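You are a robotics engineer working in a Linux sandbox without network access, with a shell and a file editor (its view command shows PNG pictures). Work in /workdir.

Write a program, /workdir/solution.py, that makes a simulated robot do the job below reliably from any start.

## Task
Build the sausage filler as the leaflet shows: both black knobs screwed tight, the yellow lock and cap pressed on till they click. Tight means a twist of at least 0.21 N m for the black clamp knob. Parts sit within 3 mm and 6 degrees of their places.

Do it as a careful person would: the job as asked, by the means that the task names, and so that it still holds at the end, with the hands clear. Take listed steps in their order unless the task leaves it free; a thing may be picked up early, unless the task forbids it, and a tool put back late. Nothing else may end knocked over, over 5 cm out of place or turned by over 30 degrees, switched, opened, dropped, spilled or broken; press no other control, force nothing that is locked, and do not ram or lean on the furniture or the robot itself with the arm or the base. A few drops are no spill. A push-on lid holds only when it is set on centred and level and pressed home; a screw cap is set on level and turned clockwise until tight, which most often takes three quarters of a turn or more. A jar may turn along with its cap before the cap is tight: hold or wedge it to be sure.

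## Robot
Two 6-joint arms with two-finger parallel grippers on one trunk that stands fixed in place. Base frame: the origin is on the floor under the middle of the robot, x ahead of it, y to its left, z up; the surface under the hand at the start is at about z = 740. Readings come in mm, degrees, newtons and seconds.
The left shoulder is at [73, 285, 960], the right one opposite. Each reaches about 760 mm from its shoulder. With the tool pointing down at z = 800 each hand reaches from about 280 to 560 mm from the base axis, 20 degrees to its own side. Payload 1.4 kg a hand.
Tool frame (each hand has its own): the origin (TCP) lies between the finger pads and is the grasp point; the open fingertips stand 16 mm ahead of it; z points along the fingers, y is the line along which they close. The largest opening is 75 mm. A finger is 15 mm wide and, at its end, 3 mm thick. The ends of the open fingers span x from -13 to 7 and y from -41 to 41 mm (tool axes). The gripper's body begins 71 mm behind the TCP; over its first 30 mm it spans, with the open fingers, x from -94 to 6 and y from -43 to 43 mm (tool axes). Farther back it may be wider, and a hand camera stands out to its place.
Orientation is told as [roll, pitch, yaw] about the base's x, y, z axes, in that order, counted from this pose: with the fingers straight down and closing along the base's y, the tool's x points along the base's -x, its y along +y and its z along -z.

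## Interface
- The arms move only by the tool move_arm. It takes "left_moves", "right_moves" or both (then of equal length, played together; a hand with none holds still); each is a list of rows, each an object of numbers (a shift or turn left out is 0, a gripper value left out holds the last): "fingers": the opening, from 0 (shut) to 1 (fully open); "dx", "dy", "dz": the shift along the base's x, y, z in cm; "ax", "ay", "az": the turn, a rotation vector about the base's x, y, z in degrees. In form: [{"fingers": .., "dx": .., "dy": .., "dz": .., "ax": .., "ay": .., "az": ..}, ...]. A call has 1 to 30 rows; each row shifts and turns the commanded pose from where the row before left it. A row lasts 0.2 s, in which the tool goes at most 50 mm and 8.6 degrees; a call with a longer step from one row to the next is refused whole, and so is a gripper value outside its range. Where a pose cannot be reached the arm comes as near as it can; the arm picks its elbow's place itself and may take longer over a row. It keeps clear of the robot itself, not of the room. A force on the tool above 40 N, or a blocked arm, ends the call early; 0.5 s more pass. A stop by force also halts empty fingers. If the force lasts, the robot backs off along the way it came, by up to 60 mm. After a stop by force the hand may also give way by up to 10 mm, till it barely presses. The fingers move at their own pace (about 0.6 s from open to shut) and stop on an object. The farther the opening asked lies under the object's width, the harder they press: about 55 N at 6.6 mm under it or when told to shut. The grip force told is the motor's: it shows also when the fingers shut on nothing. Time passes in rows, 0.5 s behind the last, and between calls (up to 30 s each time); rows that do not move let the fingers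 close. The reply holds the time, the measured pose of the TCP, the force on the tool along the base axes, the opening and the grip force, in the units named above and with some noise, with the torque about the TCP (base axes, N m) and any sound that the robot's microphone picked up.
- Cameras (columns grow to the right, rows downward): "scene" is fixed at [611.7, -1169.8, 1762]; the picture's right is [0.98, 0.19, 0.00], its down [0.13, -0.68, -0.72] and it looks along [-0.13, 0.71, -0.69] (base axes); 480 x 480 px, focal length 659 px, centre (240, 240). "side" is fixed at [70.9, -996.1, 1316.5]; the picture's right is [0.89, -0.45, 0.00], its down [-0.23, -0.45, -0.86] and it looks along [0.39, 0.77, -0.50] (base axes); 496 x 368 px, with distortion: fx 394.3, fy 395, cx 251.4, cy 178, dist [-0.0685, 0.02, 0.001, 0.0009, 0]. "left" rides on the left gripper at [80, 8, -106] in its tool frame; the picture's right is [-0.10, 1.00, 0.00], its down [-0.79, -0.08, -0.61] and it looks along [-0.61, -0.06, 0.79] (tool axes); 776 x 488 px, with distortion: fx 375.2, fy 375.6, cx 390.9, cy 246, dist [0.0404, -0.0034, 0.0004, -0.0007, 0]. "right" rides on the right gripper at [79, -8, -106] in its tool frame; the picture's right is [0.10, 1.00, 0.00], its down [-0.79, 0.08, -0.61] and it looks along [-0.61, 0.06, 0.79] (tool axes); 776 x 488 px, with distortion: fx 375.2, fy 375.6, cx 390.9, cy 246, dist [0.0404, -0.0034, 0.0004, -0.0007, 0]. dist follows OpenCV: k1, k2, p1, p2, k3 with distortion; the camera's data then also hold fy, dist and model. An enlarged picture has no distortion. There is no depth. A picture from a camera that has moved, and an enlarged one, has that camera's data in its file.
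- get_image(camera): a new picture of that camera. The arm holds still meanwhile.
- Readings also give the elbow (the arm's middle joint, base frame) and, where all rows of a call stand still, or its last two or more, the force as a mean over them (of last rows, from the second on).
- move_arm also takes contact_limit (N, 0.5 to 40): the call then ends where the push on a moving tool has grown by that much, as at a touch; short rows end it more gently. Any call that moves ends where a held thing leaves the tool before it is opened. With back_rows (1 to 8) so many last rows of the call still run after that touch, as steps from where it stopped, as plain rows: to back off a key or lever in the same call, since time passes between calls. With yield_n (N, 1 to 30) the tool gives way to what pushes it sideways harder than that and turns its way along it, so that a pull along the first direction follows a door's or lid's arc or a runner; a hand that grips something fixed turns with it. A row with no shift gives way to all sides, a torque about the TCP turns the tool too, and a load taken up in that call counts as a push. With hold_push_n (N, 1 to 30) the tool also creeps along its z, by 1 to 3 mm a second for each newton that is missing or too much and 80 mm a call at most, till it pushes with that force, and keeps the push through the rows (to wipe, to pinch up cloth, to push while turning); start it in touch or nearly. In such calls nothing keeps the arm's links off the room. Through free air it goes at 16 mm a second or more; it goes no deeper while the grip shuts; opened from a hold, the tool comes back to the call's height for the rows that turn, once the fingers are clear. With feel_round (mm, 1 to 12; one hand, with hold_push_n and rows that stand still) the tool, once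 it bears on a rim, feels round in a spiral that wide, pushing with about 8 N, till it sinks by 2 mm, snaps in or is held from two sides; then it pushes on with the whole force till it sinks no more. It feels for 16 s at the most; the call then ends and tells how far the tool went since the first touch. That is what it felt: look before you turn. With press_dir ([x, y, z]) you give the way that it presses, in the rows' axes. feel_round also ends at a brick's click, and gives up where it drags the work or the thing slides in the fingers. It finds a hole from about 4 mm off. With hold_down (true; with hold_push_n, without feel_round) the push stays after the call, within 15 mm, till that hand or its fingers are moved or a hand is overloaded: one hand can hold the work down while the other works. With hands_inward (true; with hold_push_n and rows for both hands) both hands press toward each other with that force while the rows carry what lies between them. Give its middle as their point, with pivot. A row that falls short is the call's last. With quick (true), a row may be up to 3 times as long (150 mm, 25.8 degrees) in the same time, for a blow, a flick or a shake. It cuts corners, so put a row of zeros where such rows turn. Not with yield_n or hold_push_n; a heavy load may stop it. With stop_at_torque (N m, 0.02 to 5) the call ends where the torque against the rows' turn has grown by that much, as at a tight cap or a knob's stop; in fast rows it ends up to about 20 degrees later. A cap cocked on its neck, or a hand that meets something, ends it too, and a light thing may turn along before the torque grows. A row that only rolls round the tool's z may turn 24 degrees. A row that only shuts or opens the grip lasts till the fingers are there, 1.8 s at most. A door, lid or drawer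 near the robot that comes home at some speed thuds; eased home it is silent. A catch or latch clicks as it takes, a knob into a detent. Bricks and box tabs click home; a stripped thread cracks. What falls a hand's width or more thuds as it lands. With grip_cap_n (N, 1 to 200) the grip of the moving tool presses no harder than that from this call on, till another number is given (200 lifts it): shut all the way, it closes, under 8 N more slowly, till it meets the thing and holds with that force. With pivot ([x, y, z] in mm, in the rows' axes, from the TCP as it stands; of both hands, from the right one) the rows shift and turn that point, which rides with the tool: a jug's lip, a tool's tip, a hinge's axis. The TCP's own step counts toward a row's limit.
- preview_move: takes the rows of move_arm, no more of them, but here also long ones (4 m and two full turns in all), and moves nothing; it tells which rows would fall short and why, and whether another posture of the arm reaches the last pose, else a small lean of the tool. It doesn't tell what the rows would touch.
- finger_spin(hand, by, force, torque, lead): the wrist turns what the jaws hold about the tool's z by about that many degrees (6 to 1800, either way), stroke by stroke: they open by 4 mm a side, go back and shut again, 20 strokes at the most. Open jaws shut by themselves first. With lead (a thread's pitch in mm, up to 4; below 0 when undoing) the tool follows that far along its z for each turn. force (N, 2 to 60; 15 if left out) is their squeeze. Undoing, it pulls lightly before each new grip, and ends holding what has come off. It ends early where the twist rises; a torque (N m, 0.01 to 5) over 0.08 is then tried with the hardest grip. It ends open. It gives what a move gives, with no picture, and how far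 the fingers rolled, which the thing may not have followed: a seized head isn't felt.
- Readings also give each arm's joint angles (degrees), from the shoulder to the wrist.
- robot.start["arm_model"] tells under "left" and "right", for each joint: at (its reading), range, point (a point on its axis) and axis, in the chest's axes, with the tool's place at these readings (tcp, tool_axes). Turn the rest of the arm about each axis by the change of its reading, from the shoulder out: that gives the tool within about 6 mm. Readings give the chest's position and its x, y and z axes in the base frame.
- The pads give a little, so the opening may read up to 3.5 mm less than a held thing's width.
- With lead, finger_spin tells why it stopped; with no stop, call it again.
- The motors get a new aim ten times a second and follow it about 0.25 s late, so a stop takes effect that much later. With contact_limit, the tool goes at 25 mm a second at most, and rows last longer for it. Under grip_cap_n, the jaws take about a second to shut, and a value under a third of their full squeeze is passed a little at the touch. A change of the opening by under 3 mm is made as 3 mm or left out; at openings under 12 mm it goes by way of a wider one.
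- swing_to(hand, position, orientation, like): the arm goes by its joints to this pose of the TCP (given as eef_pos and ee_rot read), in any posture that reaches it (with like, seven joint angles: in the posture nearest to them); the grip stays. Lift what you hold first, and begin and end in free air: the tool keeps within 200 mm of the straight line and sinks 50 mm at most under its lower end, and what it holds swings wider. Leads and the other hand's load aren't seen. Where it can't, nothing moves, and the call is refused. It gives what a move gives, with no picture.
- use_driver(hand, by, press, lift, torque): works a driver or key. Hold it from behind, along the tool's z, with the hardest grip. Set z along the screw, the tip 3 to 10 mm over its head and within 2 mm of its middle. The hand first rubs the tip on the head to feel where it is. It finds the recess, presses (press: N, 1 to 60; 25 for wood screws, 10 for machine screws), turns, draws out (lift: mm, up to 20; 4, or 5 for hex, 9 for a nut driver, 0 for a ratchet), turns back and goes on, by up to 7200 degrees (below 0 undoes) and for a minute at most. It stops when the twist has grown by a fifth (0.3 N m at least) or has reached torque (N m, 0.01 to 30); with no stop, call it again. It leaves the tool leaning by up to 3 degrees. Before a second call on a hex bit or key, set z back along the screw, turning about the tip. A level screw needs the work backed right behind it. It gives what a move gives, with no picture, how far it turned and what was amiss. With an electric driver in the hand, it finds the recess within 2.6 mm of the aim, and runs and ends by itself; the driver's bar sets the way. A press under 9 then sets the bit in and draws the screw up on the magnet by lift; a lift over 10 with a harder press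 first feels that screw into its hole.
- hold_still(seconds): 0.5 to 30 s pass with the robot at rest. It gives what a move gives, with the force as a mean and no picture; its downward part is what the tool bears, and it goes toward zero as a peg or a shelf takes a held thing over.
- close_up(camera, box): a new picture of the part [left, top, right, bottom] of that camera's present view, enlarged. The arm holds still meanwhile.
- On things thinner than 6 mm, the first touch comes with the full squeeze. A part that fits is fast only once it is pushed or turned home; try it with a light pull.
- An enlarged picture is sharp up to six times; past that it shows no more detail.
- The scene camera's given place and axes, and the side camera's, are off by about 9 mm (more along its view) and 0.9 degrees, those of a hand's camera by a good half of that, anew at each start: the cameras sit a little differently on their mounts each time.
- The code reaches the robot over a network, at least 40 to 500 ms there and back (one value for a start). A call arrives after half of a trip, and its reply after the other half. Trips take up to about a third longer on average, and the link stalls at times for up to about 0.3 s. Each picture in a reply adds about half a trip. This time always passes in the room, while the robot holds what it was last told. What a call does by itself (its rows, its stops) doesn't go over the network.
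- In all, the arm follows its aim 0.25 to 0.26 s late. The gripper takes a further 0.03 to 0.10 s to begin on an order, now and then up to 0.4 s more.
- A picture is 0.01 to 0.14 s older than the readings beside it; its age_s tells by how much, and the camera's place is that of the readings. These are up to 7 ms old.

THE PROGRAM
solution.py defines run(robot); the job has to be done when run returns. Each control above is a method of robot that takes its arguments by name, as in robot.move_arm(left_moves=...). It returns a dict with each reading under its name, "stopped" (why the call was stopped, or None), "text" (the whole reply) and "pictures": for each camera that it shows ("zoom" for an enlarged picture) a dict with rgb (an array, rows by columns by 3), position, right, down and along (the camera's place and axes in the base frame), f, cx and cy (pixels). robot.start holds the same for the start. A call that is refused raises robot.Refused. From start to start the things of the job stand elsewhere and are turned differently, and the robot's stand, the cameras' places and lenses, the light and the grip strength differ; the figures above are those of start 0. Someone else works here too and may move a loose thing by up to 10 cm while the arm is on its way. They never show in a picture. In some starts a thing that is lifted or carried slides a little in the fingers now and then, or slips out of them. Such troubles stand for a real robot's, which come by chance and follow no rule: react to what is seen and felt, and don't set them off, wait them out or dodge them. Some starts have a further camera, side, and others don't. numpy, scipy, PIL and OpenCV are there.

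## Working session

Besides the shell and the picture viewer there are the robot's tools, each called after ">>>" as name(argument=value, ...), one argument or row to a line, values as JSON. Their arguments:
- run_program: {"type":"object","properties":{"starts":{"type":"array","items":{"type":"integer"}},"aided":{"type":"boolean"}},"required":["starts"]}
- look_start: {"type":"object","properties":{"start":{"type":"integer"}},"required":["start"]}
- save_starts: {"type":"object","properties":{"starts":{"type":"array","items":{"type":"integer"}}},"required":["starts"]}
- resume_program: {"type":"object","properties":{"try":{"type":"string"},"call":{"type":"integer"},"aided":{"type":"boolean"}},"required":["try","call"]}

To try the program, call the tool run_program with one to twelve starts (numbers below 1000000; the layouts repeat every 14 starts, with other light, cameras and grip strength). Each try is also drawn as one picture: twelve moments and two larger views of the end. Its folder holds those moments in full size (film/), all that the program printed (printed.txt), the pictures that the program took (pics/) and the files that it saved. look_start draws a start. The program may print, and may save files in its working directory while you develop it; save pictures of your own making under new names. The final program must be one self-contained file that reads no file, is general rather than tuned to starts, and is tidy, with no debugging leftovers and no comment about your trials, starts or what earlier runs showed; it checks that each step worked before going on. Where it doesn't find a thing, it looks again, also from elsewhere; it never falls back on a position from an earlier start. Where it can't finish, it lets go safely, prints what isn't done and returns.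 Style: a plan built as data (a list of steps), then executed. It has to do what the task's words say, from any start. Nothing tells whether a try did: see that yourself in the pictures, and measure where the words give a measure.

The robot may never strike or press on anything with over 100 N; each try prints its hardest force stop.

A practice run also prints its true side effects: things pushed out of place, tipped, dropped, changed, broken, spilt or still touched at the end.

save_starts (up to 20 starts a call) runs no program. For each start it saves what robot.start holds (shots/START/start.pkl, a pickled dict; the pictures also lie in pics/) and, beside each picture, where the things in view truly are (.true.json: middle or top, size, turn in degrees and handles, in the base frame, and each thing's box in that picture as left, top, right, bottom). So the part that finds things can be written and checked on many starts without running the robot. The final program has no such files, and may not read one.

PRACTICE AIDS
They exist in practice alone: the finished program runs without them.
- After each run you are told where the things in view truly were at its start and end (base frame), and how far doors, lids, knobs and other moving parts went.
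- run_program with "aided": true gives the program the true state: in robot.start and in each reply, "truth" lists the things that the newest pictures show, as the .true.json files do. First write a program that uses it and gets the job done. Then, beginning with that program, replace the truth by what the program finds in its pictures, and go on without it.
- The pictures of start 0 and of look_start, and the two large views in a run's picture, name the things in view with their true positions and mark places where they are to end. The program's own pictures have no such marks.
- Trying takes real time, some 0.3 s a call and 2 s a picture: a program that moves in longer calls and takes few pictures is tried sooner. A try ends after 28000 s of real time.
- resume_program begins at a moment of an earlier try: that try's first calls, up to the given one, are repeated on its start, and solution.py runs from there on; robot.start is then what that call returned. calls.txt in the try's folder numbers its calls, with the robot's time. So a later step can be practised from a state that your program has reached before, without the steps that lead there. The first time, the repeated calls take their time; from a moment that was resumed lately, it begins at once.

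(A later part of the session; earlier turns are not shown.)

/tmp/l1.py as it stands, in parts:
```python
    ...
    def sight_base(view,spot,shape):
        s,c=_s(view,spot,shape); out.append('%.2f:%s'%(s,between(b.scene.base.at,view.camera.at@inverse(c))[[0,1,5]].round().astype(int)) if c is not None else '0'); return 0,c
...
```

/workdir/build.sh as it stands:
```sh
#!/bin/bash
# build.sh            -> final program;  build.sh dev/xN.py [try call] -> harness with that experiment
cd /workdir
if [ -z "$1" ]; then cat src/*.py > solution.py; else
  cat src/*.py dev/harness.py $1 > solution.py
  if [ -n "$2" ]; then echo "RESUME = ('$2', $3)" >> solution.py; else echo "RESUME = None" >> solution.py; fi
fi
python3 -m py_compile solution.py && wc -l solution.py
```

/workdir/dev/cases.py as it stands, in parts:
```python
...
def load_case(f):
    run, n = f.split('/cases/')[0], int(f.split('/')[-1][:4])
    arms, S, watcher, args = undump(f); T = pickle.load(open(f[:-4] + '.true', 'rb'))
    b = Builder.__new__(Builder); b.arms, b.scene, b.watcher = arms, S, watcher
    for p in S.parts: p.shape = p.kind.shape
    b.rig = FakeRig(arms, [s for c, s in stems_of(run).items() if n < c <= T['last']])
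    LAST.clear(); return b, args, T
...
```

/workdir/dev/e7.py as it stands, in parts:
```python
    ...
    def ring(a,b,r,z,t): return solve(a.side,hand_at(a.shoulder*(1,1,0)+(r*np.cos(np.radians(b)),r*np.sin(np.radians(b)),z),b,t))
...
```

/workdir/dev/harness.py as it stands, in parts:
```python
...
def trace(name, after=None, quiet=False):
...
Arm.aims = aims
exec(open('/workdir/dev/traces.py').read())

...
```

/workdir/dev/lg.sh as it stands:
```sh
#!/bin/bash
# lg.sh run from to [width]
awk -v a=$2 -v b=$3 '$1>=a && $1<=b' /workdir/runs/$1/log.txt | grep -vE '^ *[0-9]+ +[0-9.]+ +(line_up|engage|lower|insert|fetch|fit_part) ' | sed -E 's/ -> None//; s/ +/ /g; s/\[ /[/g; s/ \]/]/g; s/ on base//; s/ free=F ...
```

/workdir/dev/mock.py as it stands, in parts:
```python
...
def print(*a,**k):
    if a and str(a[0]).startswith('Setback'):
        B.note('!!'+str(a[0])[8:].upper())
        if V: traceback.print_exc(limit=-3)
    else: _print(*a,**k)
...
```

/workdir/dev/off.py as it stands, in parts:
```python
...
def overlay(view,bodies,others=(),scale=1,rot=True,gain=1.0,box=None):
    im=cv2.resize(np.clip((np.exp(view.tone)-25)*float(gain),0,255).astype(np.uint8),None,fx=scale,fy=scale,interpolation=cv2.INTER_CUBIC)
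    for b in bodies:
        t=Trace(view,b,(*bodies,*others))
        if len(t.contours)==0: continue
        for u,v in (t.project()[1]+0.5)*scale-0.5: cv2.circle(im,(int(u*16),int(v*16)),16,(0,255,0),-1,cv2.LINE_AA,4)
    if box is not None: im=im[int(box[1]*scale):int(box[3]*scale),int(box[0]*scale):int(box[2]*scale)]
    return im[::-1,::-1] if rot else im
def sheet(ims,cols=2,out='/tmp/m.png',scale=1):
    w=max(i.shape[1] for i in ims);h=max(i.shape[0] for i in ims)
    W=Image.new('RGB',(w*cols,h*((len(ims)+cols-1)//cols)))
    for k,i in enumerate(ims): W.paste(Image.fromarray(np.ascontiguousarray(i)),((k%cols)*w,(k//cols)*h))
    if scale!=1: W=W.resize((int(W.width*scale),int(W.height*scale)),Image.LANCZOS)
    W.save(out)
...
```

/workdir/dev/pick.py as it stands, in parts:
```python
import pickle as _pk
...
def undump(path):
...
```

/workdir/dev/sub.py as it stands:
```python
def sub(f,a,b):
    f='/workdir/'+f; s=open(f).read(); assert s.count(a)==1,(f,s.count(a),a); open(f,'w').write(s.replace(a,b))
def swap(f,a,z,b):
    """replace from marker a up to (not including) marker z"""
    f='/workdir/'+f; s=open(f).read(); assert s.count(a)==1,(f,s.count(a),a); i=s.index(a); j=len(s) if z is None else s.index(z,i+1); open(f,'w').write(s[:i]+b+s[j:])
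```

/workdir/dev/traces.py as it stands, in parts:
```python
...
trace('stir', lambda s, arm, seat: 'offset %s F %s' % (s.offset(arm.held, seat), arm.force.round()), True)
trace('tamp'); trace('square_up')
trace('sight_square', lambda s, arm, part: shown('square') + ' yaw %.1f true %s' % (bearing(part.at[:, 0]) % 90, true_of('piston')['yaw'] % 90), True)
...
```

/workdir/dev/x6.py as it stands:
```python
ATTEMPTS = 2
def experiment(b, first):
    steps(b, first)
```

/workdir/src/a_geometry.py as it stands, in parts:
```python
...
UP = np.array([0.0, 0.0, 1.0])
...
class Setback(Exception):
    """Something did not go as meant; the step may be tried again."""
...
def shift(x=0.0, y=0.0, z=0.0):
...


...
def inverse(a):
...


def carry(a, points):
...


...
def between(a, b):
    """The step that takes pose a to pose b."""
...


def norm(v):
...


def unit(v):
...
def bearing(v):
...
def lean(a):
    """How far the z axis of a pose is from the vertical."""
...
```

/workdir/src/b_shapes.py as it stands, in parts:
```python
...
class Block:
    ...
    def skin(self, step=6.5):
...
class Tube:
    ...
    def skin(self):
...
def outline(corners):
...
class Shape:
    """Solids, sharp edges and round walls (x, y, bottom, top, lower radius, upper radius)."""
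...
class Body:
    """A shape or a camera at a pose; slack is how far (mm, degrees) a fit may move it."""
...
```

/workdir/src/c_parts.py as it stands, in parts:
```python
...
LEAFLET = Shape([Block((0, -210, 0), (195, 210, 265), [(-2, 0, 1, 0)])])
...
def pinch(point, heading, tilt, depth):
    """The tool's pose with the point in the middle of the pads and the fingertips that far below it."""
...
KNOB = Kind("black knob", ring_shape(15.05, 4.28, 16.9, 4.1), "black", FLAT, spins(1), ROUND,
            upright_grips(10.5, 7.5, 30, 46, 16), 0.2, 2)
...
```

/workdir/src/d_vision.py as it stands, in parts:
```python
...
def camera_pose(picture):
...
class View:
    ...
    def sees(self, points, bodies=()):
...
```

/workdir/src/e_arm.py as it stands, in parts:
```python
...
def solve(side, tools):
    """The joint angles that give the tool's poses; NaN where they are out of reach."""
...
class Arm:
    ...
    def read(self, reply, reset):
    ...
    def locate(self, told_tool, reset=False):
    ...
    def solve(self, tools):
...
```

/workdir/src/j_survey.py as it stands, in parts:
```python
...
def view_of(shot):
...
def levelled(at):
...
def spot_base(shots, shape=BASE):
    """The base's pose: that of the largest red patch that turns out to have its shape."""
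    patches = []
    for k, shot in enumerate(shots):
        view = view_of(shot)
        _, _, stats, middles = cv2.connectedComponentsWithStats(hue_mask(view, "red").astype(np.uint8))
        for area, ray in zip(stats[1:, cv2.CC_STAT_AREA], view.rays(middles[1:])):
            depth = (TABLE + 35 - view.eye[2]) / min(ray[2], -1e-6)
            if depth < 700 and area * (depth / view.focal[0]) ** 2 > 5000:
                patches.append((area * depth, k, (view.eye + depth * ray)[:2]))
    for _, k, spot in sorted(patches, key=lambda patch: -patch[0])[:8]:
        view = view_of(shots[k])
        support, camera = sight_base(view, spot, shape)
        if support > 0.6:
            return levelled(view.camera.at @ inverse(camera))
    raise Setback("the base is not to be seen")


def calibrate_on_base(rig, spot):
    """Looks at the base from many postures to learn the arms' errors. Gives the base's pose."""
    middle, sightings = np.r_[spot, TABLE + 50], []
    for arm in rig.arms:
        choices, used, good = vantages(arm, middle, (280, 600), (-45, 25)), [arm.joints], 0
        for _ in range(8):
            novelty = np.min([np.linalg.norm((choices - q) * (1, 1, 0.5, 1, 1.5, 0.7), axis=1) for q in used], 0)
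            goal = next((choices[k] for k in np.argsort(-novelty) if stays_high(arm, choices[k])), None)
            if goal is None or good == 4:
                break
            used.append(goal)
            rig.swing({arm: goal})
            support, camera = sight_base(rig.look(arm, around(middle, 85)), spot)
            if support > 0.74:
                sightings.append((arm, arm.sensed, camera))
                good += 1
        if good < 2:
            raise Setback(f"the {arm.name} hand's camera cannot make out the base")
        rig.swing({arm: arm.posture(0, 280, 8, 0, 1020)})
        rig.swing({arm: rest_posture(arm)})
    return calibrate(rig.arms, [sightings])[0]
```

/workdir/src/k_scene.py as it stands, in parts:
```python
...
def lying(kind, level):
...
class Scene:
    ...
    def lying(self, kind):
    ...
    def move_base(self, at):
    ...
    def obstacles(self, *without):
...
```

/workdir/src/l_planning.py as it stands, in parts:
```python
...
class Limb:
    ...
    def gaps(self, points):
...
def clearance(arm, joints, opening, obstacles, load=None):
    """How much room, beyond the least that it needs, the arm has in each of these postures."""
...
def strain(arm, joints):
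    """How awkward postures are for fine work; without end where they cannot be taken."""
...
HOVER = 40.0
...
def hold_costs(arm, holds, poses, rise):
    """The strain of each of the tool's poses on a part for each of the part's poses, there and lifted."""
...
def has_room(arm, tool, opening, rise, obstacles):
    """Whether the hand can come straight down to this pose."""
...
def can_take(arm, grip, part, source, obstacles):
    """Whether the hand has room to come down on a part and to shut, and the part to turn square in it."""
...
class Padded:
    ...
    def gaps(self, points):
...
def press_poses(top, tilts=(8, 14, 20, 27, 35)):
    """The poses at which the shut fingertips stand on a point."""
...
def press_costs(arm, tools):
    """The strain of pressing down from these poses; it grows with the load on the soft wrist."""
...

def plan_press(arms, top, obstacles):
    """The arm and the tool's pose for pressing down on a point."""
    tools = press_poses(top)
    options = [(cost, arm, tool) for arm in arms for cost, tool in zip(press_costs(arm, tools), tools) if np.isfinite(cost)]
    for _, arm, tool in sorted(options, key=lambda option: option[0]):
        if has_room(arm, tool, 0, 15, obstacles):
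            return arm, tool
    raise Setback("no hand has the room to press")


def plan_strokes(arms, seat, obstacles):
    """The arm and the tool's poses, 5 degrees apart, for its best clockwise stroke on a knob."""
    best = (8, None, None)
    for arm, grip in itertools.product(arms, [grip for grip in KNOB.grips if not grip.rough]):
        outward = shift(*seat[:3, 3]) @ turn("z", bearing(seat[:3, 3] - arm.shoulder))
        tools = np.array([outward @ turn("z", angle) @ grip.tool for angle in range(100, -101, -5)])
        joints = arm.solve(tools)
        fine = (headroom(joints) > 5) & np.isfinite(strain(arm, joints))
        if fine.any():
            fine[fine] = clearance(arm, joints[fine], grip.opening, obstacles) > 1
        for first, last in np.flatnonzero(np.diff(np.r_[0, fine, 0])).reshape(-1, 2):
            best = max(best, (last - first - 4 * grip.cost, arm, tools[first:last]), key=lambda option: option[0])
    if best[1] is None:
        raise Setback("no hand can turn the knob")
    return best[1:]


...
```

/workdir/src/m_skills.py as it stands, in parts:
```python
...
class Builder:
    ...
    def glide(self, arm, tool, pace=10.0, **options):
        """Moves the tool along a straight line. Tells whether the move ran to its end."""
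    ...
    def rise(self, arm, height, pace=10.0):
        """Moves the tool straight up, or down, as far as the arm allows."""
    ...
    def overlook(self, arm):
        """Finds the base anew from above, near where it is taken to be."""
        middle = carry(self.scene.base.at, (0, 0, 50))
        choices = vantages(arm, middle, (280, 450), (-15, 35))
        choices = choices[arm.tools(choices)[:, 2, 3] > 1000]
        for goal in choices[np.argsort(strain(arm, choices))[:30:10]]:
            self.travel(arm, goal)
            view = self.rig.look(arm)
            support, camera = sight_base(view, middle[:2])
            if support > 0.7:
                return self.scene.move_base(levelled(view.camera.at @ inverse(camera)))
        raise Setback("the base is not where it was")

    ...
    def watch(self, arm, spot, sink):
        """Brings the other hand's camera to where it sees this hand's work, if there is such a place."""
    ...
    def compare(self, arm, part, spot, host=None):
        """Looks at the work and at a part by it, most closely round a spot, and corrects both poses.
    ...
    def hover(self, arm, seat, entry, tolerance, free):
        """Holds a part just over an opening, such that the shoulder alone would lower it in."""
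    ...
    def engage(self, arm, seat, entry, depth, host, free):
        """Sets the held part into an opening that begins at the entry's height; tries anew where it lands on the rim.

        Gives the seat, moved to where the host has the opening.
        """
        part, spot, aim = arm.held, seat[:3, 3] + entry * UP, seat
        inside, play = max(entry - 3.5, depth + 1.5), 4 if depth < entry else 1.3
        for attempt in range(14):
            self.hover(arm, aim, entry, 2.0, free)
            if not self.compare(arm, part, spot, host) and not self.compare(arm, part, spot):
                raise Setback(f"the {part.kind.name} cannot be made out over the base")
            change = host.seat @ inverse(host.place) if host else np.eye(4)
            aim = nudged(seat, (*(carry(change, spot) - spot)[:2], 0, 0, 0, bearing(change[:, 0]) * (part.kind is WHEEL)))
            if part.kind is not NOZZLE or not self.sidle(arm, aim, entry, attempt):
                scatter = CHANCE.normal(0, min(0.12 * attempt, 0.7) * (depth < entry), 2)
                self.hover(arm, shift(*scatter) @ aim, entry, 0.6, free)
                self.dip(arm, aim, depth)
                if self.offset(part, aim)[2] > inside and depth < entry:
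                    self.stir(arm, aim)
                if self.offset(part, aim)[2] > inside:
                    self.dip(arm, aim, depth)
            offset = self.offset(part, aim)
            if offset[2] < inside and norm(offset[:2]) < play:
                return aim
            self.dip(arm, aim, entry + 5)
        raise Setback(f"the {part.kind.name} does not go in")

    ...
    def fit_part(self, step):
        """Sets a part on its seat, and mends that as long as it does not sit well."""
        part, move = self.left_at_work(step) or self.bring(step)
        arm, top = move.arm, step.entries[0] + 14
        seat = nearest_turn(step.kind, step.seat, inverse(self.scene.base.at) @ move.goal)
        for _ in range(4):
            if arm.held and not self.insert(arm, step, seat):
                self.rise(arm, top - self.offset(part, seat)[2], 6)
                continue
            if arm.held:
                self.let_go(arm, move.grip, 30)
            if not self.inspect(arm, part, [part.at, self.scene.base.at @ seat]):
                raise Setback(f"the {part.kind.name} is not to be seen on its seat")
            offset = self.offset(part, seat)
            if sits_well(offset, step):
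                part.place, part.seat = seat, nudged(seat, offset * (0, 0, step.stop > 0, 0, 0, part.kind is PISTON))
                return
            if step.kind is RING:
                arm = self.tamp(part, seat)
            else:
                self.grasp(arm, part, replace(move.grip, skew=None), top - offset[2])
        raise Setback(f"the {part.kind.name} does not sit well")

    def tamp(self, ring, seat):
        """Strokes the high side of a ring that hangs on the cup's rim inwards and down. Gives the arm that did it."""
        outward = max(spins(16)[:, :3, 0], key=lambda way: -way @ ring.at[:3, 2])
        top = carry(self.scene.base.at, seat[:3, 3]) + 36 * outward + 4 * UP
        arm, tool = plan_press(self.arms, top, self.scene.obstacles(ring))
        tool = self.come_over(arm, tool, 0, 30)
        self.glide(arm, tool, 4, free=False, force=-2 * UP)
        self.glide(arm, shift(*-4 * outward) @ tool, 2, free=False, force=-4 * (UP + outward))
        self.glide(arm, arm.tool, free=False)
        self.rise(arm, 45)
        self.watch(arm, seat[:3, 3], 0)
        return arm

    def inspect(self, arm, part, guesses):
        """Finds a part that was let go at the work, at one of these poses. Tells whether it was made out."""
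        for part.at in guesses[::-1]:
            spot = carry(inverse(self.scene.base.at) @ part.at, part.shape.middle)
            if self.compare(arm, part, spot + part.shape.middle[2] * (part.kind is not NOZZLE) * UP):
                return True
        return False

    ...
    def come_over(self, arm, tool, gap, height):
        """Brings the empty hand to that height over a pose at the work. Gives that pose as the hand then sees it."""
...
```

```bash
cd /workdir && export OMP_NUM_THREADS=1 OPENBLAS_NUM_THREADS=1 && python3 - <<'EOF'
exec(open('/workdir/dev/sub.py').read())
M='src/m_skills.py'; J='src/j_survey.py'; L='src/l_planning.py'
swap(J,"    for _, k, spot in sorted(patches","\n\ndef calibrate_on_base",'''    best = (0.6, None)
    for _, k, spot in sorted(patches, key=lambda patch: -patch[0])[:8]:
        if best[0] < 0.8:
            view = view_of(shots[k])
            support, camera = sight_base(view, spot, shape)
            if support > best[0]:
                best = (support, levelled(view.camera.at @ inverse(camera)))
    if best[1] is None:
        raise Setback("the base is not to be seen")
    return best[1]
''')
sub(J,"that of the largest red patch that turns out to have its shape","that of the large red patch that has its shape most plainly")
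sub(M,'''            if support > 0.7:
                return self.scene.move_base(''','''            if support > 0.7 and norm(between(view.camera.at @ inverse(camera), self.scene.base.at)[3:]) < 90:
                return self.scene.move_base(''')
swap(L,"def plan_press(","\n\ndef plan_strokes",'''def plan_press(arms, top, obstacles, gap=0):
    """The arm and the tool's pose for pressing down on a point, or on both sides of it."""
    tools = press_poses(top)
    options = [(cost, arm, tool) for arm in arms for cost, tool in zip(press_costs(arm, tools), tools) if np.isfinite(cost)]
    for _, arm, tool in sorted(options, key=lambda option: option[0]):
        if has_room(arm, tool, gap, 15, obstacles):
            return arm, tool
    raise Setback("no hand has the room to press")
''')
swap(M,"    def tamp(self","    def inspect(",'''    def nudge(self, ring, seat):
        """Pushes a ring that hangs on the cup's ledge from within towards its low side. Gives the arm that did it."""
        way, floor = unit(ring.at[:3, 2] * (1, 1, 0)), carry(self.scene.base.at, seat[:3, 3])
        arm, tool = plan_press(self.arms, floor + 2 * UP + 6 * way, self.scene.obstacles(ring), 36)
        tool = shift(*-2 * UP - 6 * way) @ self.come_over(arm, tool, 36, 30)
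        self.glide(arm, tool, 4, free=False, force=-1.5 * UP)
        self.glide(arm, shift(*(15 - 6 * abs(way @ tool[:3, 1])) * way) @ tool, 2, free=False, force=2 * way - 1.5 * UP)
        self.glide(arm, tool, 3, free=False)
        self.rise(arm, 45)
        self.watch(arm, seat[:3, 3], 0)
        return arm

''')
sub(M,"arm = self.tamp(part, seat)","arm = self.nudge(part, seat)")
swap(M,"            self.hover(arm, aim, entry, 2.0, free)\n","            change = host.seat",'''            self.hover(arm, aim, entry, 2.0, free)
            if attempt % 4 == 3:
                self.watch(arm, spot, entry)
            if not self.compare(arm, part, spot, host):
                self.watch(arm, spot, entry)
                if not self.compare(arm, part, spot, host):
                    raise Setback(f"the {part.kind.name} cannot be made out over the base")
''')
sub('dev/traces.py',"trace('tamp')","trace('nudge')")
EOF
cat > /tmp/k1.py <<'EOF'
exec(open('/workdir/dev/cases.py').read())
f=sorted(glob.glob('/workdir/runs/041_start12/state_*.pkl'),key=lambda f:int(f.split('_')[-1][:-4]))[-1]
D=undump(f); arms=D['arms']; S=D['rest']['scene']
for p in S.parts: p.shape=p.kind.shape
k=S.lying(KNOB)[0]; print(k.at[:3,3],[norm((k.at[:3,3]-a.shoulder)[:2]) for a in arms],[ (round(b.gaps(k.skin).min())) for b in S.obstacles(k)])
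for a in arms:
    for g in KNOB.grips:
        c=hold_costs(a,[g.approach],k.at@KNOB.symmetry,HOVER)[0]
        if np.isfinite(c).any(): i=c.argmin(); print(a.name,round(180-lean(g.tool)),c[i].round(1),np.isfinite(c).sum(),can_take(a,g,k,k.at@KNOB.symmetry[i],S.obstacles()), clearance(a,a.solve(k.at@KNOB.symmetry[i]@g.tool),46,[]))
a=arms[1]
for t in (34,41,47,53):
    for r in range(600,720,4):
        tool=pinch(np.array([60+r,-300,750.5]),0,t,7.5); j=a.solve(np.array([tool,shift(z=40)@tool]))
        if not np.isfinite(strain(a,j)).all(): print(t,r,j.round(),clearance(a,a.solve(shift(-60)@tool),46,[]).round(1)); break
EOF
python3 /tmp/k1.py
```

```text
[ 636.6 -612.8  740. ] [1079.648736497912, 655.9835854512604] [304, 90, 12, 90, 90, 90, 90, 90, 90, 90, 90, 90, 90, 90, 90, 90]
right 47 2.7 4 False [5.3]
right 53 2.6 5 False [4.9]
34 628 [[ 0. 83. 25. 39. 90.  0.]
 [ 0. nan nan nan 90.  0.]] [5.3]
41 656 [[ 0. 85. 24. 31. 90.  0.]
 [ 0. nan nan nan 90.  0.]] [5.3]
47 680 [[ 0. nan nan nan 90.  0.]
 [ 0. nan nan nan 90.  0.]] [5.3]
53 700 [[ 0. nan nan nan 90.  0.]
 [ 0. nan nan nan 90.  0.]] [4.9]
```

```bash
cd /workdir && export OMP_NUM_THREADS=1 OPENBLAS_NUM_THREADS=1 && cat > /tmp/k2.py <<'EOF'
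exec(open('/tmp/k1.py').read().split('for a in arms')[0].replace("print(k.at","(k.at").rsplit('\n',1)[0])
print(S.leaflet.at[:3,3],bearing(S.leaflet.at[:,0]),carry(inverse(S.leaflet.at),k.at[:3,3]))
b,args,T=load_case('/workdir/runs/041_start12/cases/0796_look_round.pkl'); vs=[]
for i,p in enumerate(b.rig.pics):
    arm=b.arms[i%2]; arm.locate(camera_pose(p)@inverse(arm.told_mount),True); arm.opening=0; v=arm.view(p)
    if v.sees(k.skin[:20]).all(): vs.append((norm(v.eye-k.middle),i,v))
L=Body(Shape(LEAFLET.solids,[outline([(0,-210,0),(0,210,0),(132,210,264),(132,-210,264)])]),S.leaflet.at)
sheet([overlay(v,[k,L]) for _,_,v in sorted(vs)[:2]],2,scale=.9)
EOF
python3 /tmp/k2.py
```

```text
Traceback (most recent call last):
  File "/tmp/k2.py", line 2, in <module>
    print(S.leaflet.at[:3,3],bearing(S.leaflet.at[:,0]),carry(inverse(S.leaflet.at),k.at[:3,3]))
                                                                                    ^
NameError: name 'k' is not defined
```

View /tmp/m.png

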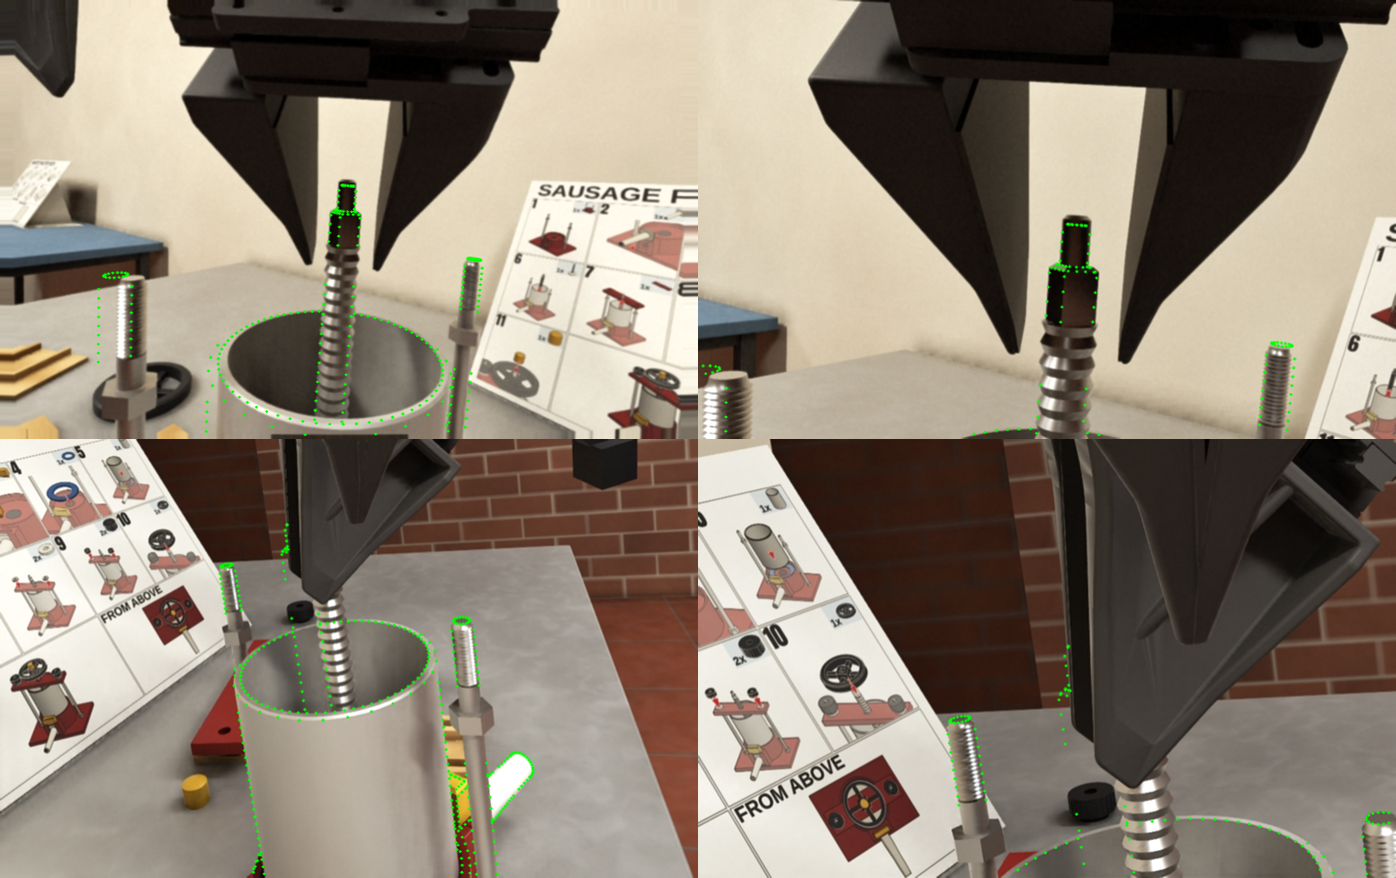

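```bash
cd /workdir && export OMP_NUM_THREADS=1 OPENBLAS_NUM_THREADS=1 && sed -i '1s/.*/exec("\\n".join(open("\/tmp\/k1.py").read().split("\\n")[:4])); k=S.lying(KNOB)[0]/' /tmp/k2.py && rm /tmp/m.png && python3 /tmp/k2.py
```

```text
[ 680. -380.  740.] -14.0 [  14.2 -236.4    0. ]
```

View /tmp/m.png

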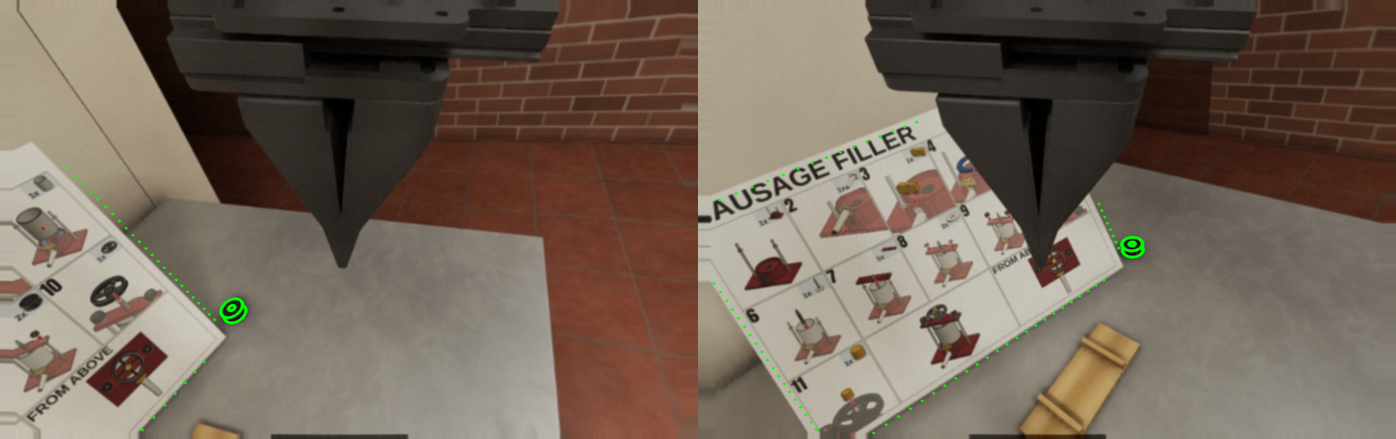

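```bash
cd /workdir && export OMP_NUM_THREADS=1 OPENBLAS_NUM_THREADS=1 && cat dev/mk.sh; grep -n "def sight\b\|def sight(\|tamp" dev/mock.py; grep -l "left the tool" runs/*/replies.txt | head; grep -h "^calls" runs/041*/printed.txt
```

```text
#!/bin/bash
# mk.sh [-q] args...: mock on two cores
cd /workdir; export OMP_NUM_THREADS=1 OPENBLAS_NUM_THREADS=1; F=""; if [ "$1" = -q ]; then F=-q; shift; fi
printf '%s\n' "$@" | xargs -P 2 -I{} python3 dev/mock.py $F {} 2>&1 | sort -n -s
28:    def sight(s,*a): return True
runs/019_start7/replies.txt
runs/024_start11/replies.txt
runs/031_start10/replies.txt
runs/031_start13/replies.txt
runs/031_start8/replies.txt
runs/040_start5/replies.txt
runs/041_start1/replies.txt
runs/041_start4/replies.txt
calls 350 clock 766 cpu 91
calls 819 clock 1639 cpu 184
calls 856 clock 1799 cpu 184
calls 346 clock 829 cpu 117
calls 941 clock 2177 cpu 209
calls 659 clock 1411 cpu 153
calls 320 clock 695 cpu 97
calls 536 clock 1138 cpu 113
```

```bash
cd /workdir && export OMP_NUM_THREADS=1 OPENBLAS_NUM_THREADS=1 && for r in 040_start5 041_start1 041_start4; do grep -h "left the tool" runs/$r/log.txt | cut -c1-330; done; dev/mk.sh -q 4 8 | cut -c1-250
```

```text
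  92  223.2     ! move_arm {} stopped in row 9 (left hand): the held thing left the tool; the commanded pose is now the measured one
 111  260.7     ! move_arm {} stopped in row 11 (right hand): the held thing left the tool; the commanded pose is now the measured one
 139  342.4     ! move_arm {} stopped in row 8 (left hand): the held thing left the tool; the commanded pose is now the measured one
 152  357.4     ! move_arm {} stopped in row 16 (left hand): the held thing left the tool; the commanded pose is now the measured one
4 OK cpu 50 sim 942: @(430,60|-17), @(416,88|-5), 6 parks
8 OK cpu 43 sim 849: @(354,-35|46), 4 parks
```

```bash
cd /workdir && dev/lg.sh 041_start1 106 116 160; echo; dev/lg.sh 041_start4 135 156 160; echo;  dev/lg.sh 040_start5 88 96 160
```

```text
 106 245.5 drive right [25.7 44.3 103.9 -32 89.5 0.1] -> True q [26 44 104 -32 89 0] F [-0 0 3]
 107 248.9 glide right [626.7 -22 828.1] 8 -> True miss [-0.7 0.3 -0.6 -0.2 0 -0.2] F [-8 -3 3]
 109 254.2 MOVED sausage filler base [584.0, 37.0, 841] [556.0, 30.0, 841]
 109 254.2 glide right [565.4 -13.9 828.1] 7 force=[-7.9 1.1 0] -> True miss [-9.1 19.4 1.5 -0.4 0.7 6.2] F [15 -5 1]
 110 258 MOVED sausage filler base [556.0, 30.0, 841] [521.0, 33.0, 841]
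 110 258 glide right [504.2 -5.5 828.1] 7 force=[-10.8 1.5 0] -> True miss [-6.6 29.4 5 1.1 -0.3 8.3] F [13 -13 1]
 111 260.7 MOVED sausage filler base [521.0, 33.0, 841] [503.0, 39.0, 841]
 111 260.7 ! move_arm {} stopped in row 11 (right hand): the held thing left the tool; the commanded pose is now the measured one
 111 260.7 glide right [443.3 3.2 828.1] 7 force=[-13.4 1.9 0] -> False miss [70.7 -26.2 42.5 2.7 -11.3 -10.3] F [-1 1 0]
 112 262.1 glide right [372.5 29.3 785.6] -> True miss [0.7 -0.7 -0.5 -0.1 -0.1 -0.3] F [0 0 0]
 114 266.1 glide right [345.3 -1.6 793.4] 8 -> True miss [-1 -0.6 1.2 0.1 0.1 -0.1] F [3 3 -4]

 137 317.4 settle right [368.4 -47.5 756.4] [0 0 0] 2.20 3 miss [3.3 1.9 -1 0.6 -0.2 -0] F [-2 -2 6]
 140 321.2 sight_held right 6 -> True sup 0.92/77 open 21.8 err [0.8 -0.7 0.7] tilt 0.2
 140 321.2 =take -> True opening 21.8
 140 321.2 lay_down Move(right tilt 10->10 cost 1.2) [-2 0 16.8]
 141 324.7 drive right [24.8 24.9 118.5 26.8 88.6 -5] -> True q [25 25 118 27 88 -5] F [6 3 -2]
 143 329.4 glide right [350.8 -168.5 757.1] -> True miss [0.1 0.1 -0 -0.1 0 -0] F [1 2 6]
 145 333.3 let_go right  40.00 
 146 333.3 sight right washer  16 -> True sup 0.96/108 err [-0.1 -1.1 -0.4] est [166.1 -314.6 1.6] true [165.9 -312.7 2] tilt 0.0/0 yaw 29.7/-43.0
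 146 333.3 pull left  Draw(rod=np.float64(-1.0), poses=array([[[0.2, 1 , 0.
 147 338.4 drive right [-40 -5.1 97.4 81.7 90.5 -25] -> True q [-40 -5 97 82 91 -25] F [1 1 -3]
 148 344.2 drive left [11.9 39.4 113 -34.8 71.1 -9.2] -> True q [12 40 113 -36 71 -9] F [-0 0 3]
 149 347.5 glide left [623.4 120.5 828.1] 8 -> True miss [-0.6 -0.8 -0.7 0.2 0.4 -0.2] F [-7 2 3]
 151 353 MOVED sausage filler base [633.0, 46.0, 841] [599.0, 60.0, 841]
 151 353 glide left [555 112 828.1] 7 force=[-7.9 -0.9 0] -> True miss [-4.6 -13.1 2.2 0.4 0.3 -4.1] F [11 6 -0]
 152 357.4 MOVED sausage filler base [599.0, 60.0, 841] [561.0, 68.0, 841]
 152 357.4 ! move_arm {} stopped in row 16 (left hand): the held thing left the tool; the commanded pose is now the measured one
 152 357.4 glide left [486.9 104 828.1] 7 force=[-9.5 -1.1 0] -> False miss [60.6 25.5 31.6 0.2 -9.4 8.1] F [1 -1 0]
 153 358.9 glide left [426.3 78.5 796.5] -> True miss [-0 0.1 0 -0.1 0 -0.1] F [-1 0 0]
 155 363.1 glide left [398.6 109.7 801.4] 8 -> True miss [-0.9 -1 1.2 -0.1 0.2 -0.3] F [4 -3 -4]

 89 213.4 MOVED sausage filler base [583.0, 201.0, 841] [557.0, 232.0, 841]
 89 213.4 glide left [555.5 294.2 843.9] 7 force=[-7.5 2.9 0] -> True miss [1.2 -16.2 1.9 -0.3 1.1 -0.6] F [13 -2 0]
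 90 217 MOVED sausage filler base [557.0, 232.0, 841] [529.0, 251.0, 841]
 90 217 glide left [500.6 315.5 843.9] 7 force=[-5.8 2.3 0] -> True miss [-1.1 -11.2 1.7 -0.4 1.4 0.1] F [13 -2 -0]
 91 220.4 MOVED sausage filler base [529.0, 251.0, 841] [499.0, 270.0, 841]
 91 220.4 glide left [445.8 337 843.9] 7 force=[-5.1 2 0] -> True miss [-0.8 0.5 1.7 -0.4 1.2 3.2] F [15 -3 -2]
 92 223.2 MOVED sausage filler base [499.0, 270.0, 841] [482.0, 281.0, 841]
 92 223.2 ! move_arm {} stopped in row 9 (left hand): the held thing left the tool; the commanded pose is now the measured one
 92 223.2 glide left [391.1 358.6 843.9] 7 force=[-5.3 2.1 0] -> False miss [23.9 -5.7 28.3 -1 -7 0.6] F [1 -0 0]
 93 224.6 glide left [367.3 364.3 815.6] -> True miss [-0.1 0 0 0 -0 0] F [0 0 0]
 95 228.8 glide left [326.3 357 820.5] 8 -> True miss [-2.3 1.4 -0.2 0 0.1 0.2] F [4 1 -3]
```

```bash
cd /workdir && sed -i 's/ATTEMPTS = 2/ATTEMPTS = 3/' dev/x6.py && ./build.sh dev/x6.py && rm -rf /tmp/src_bak6 && cp -r src /tmp/src_bak6 && (nohup sh -c 'for i in $(seq 1 200); do free -m | sed -n 2p | awk "{print \$3}" >> /tmp/mem.log; sleep 30; done' >/dev/null 2>&1 &)
```

```text
3084 solution.py
```

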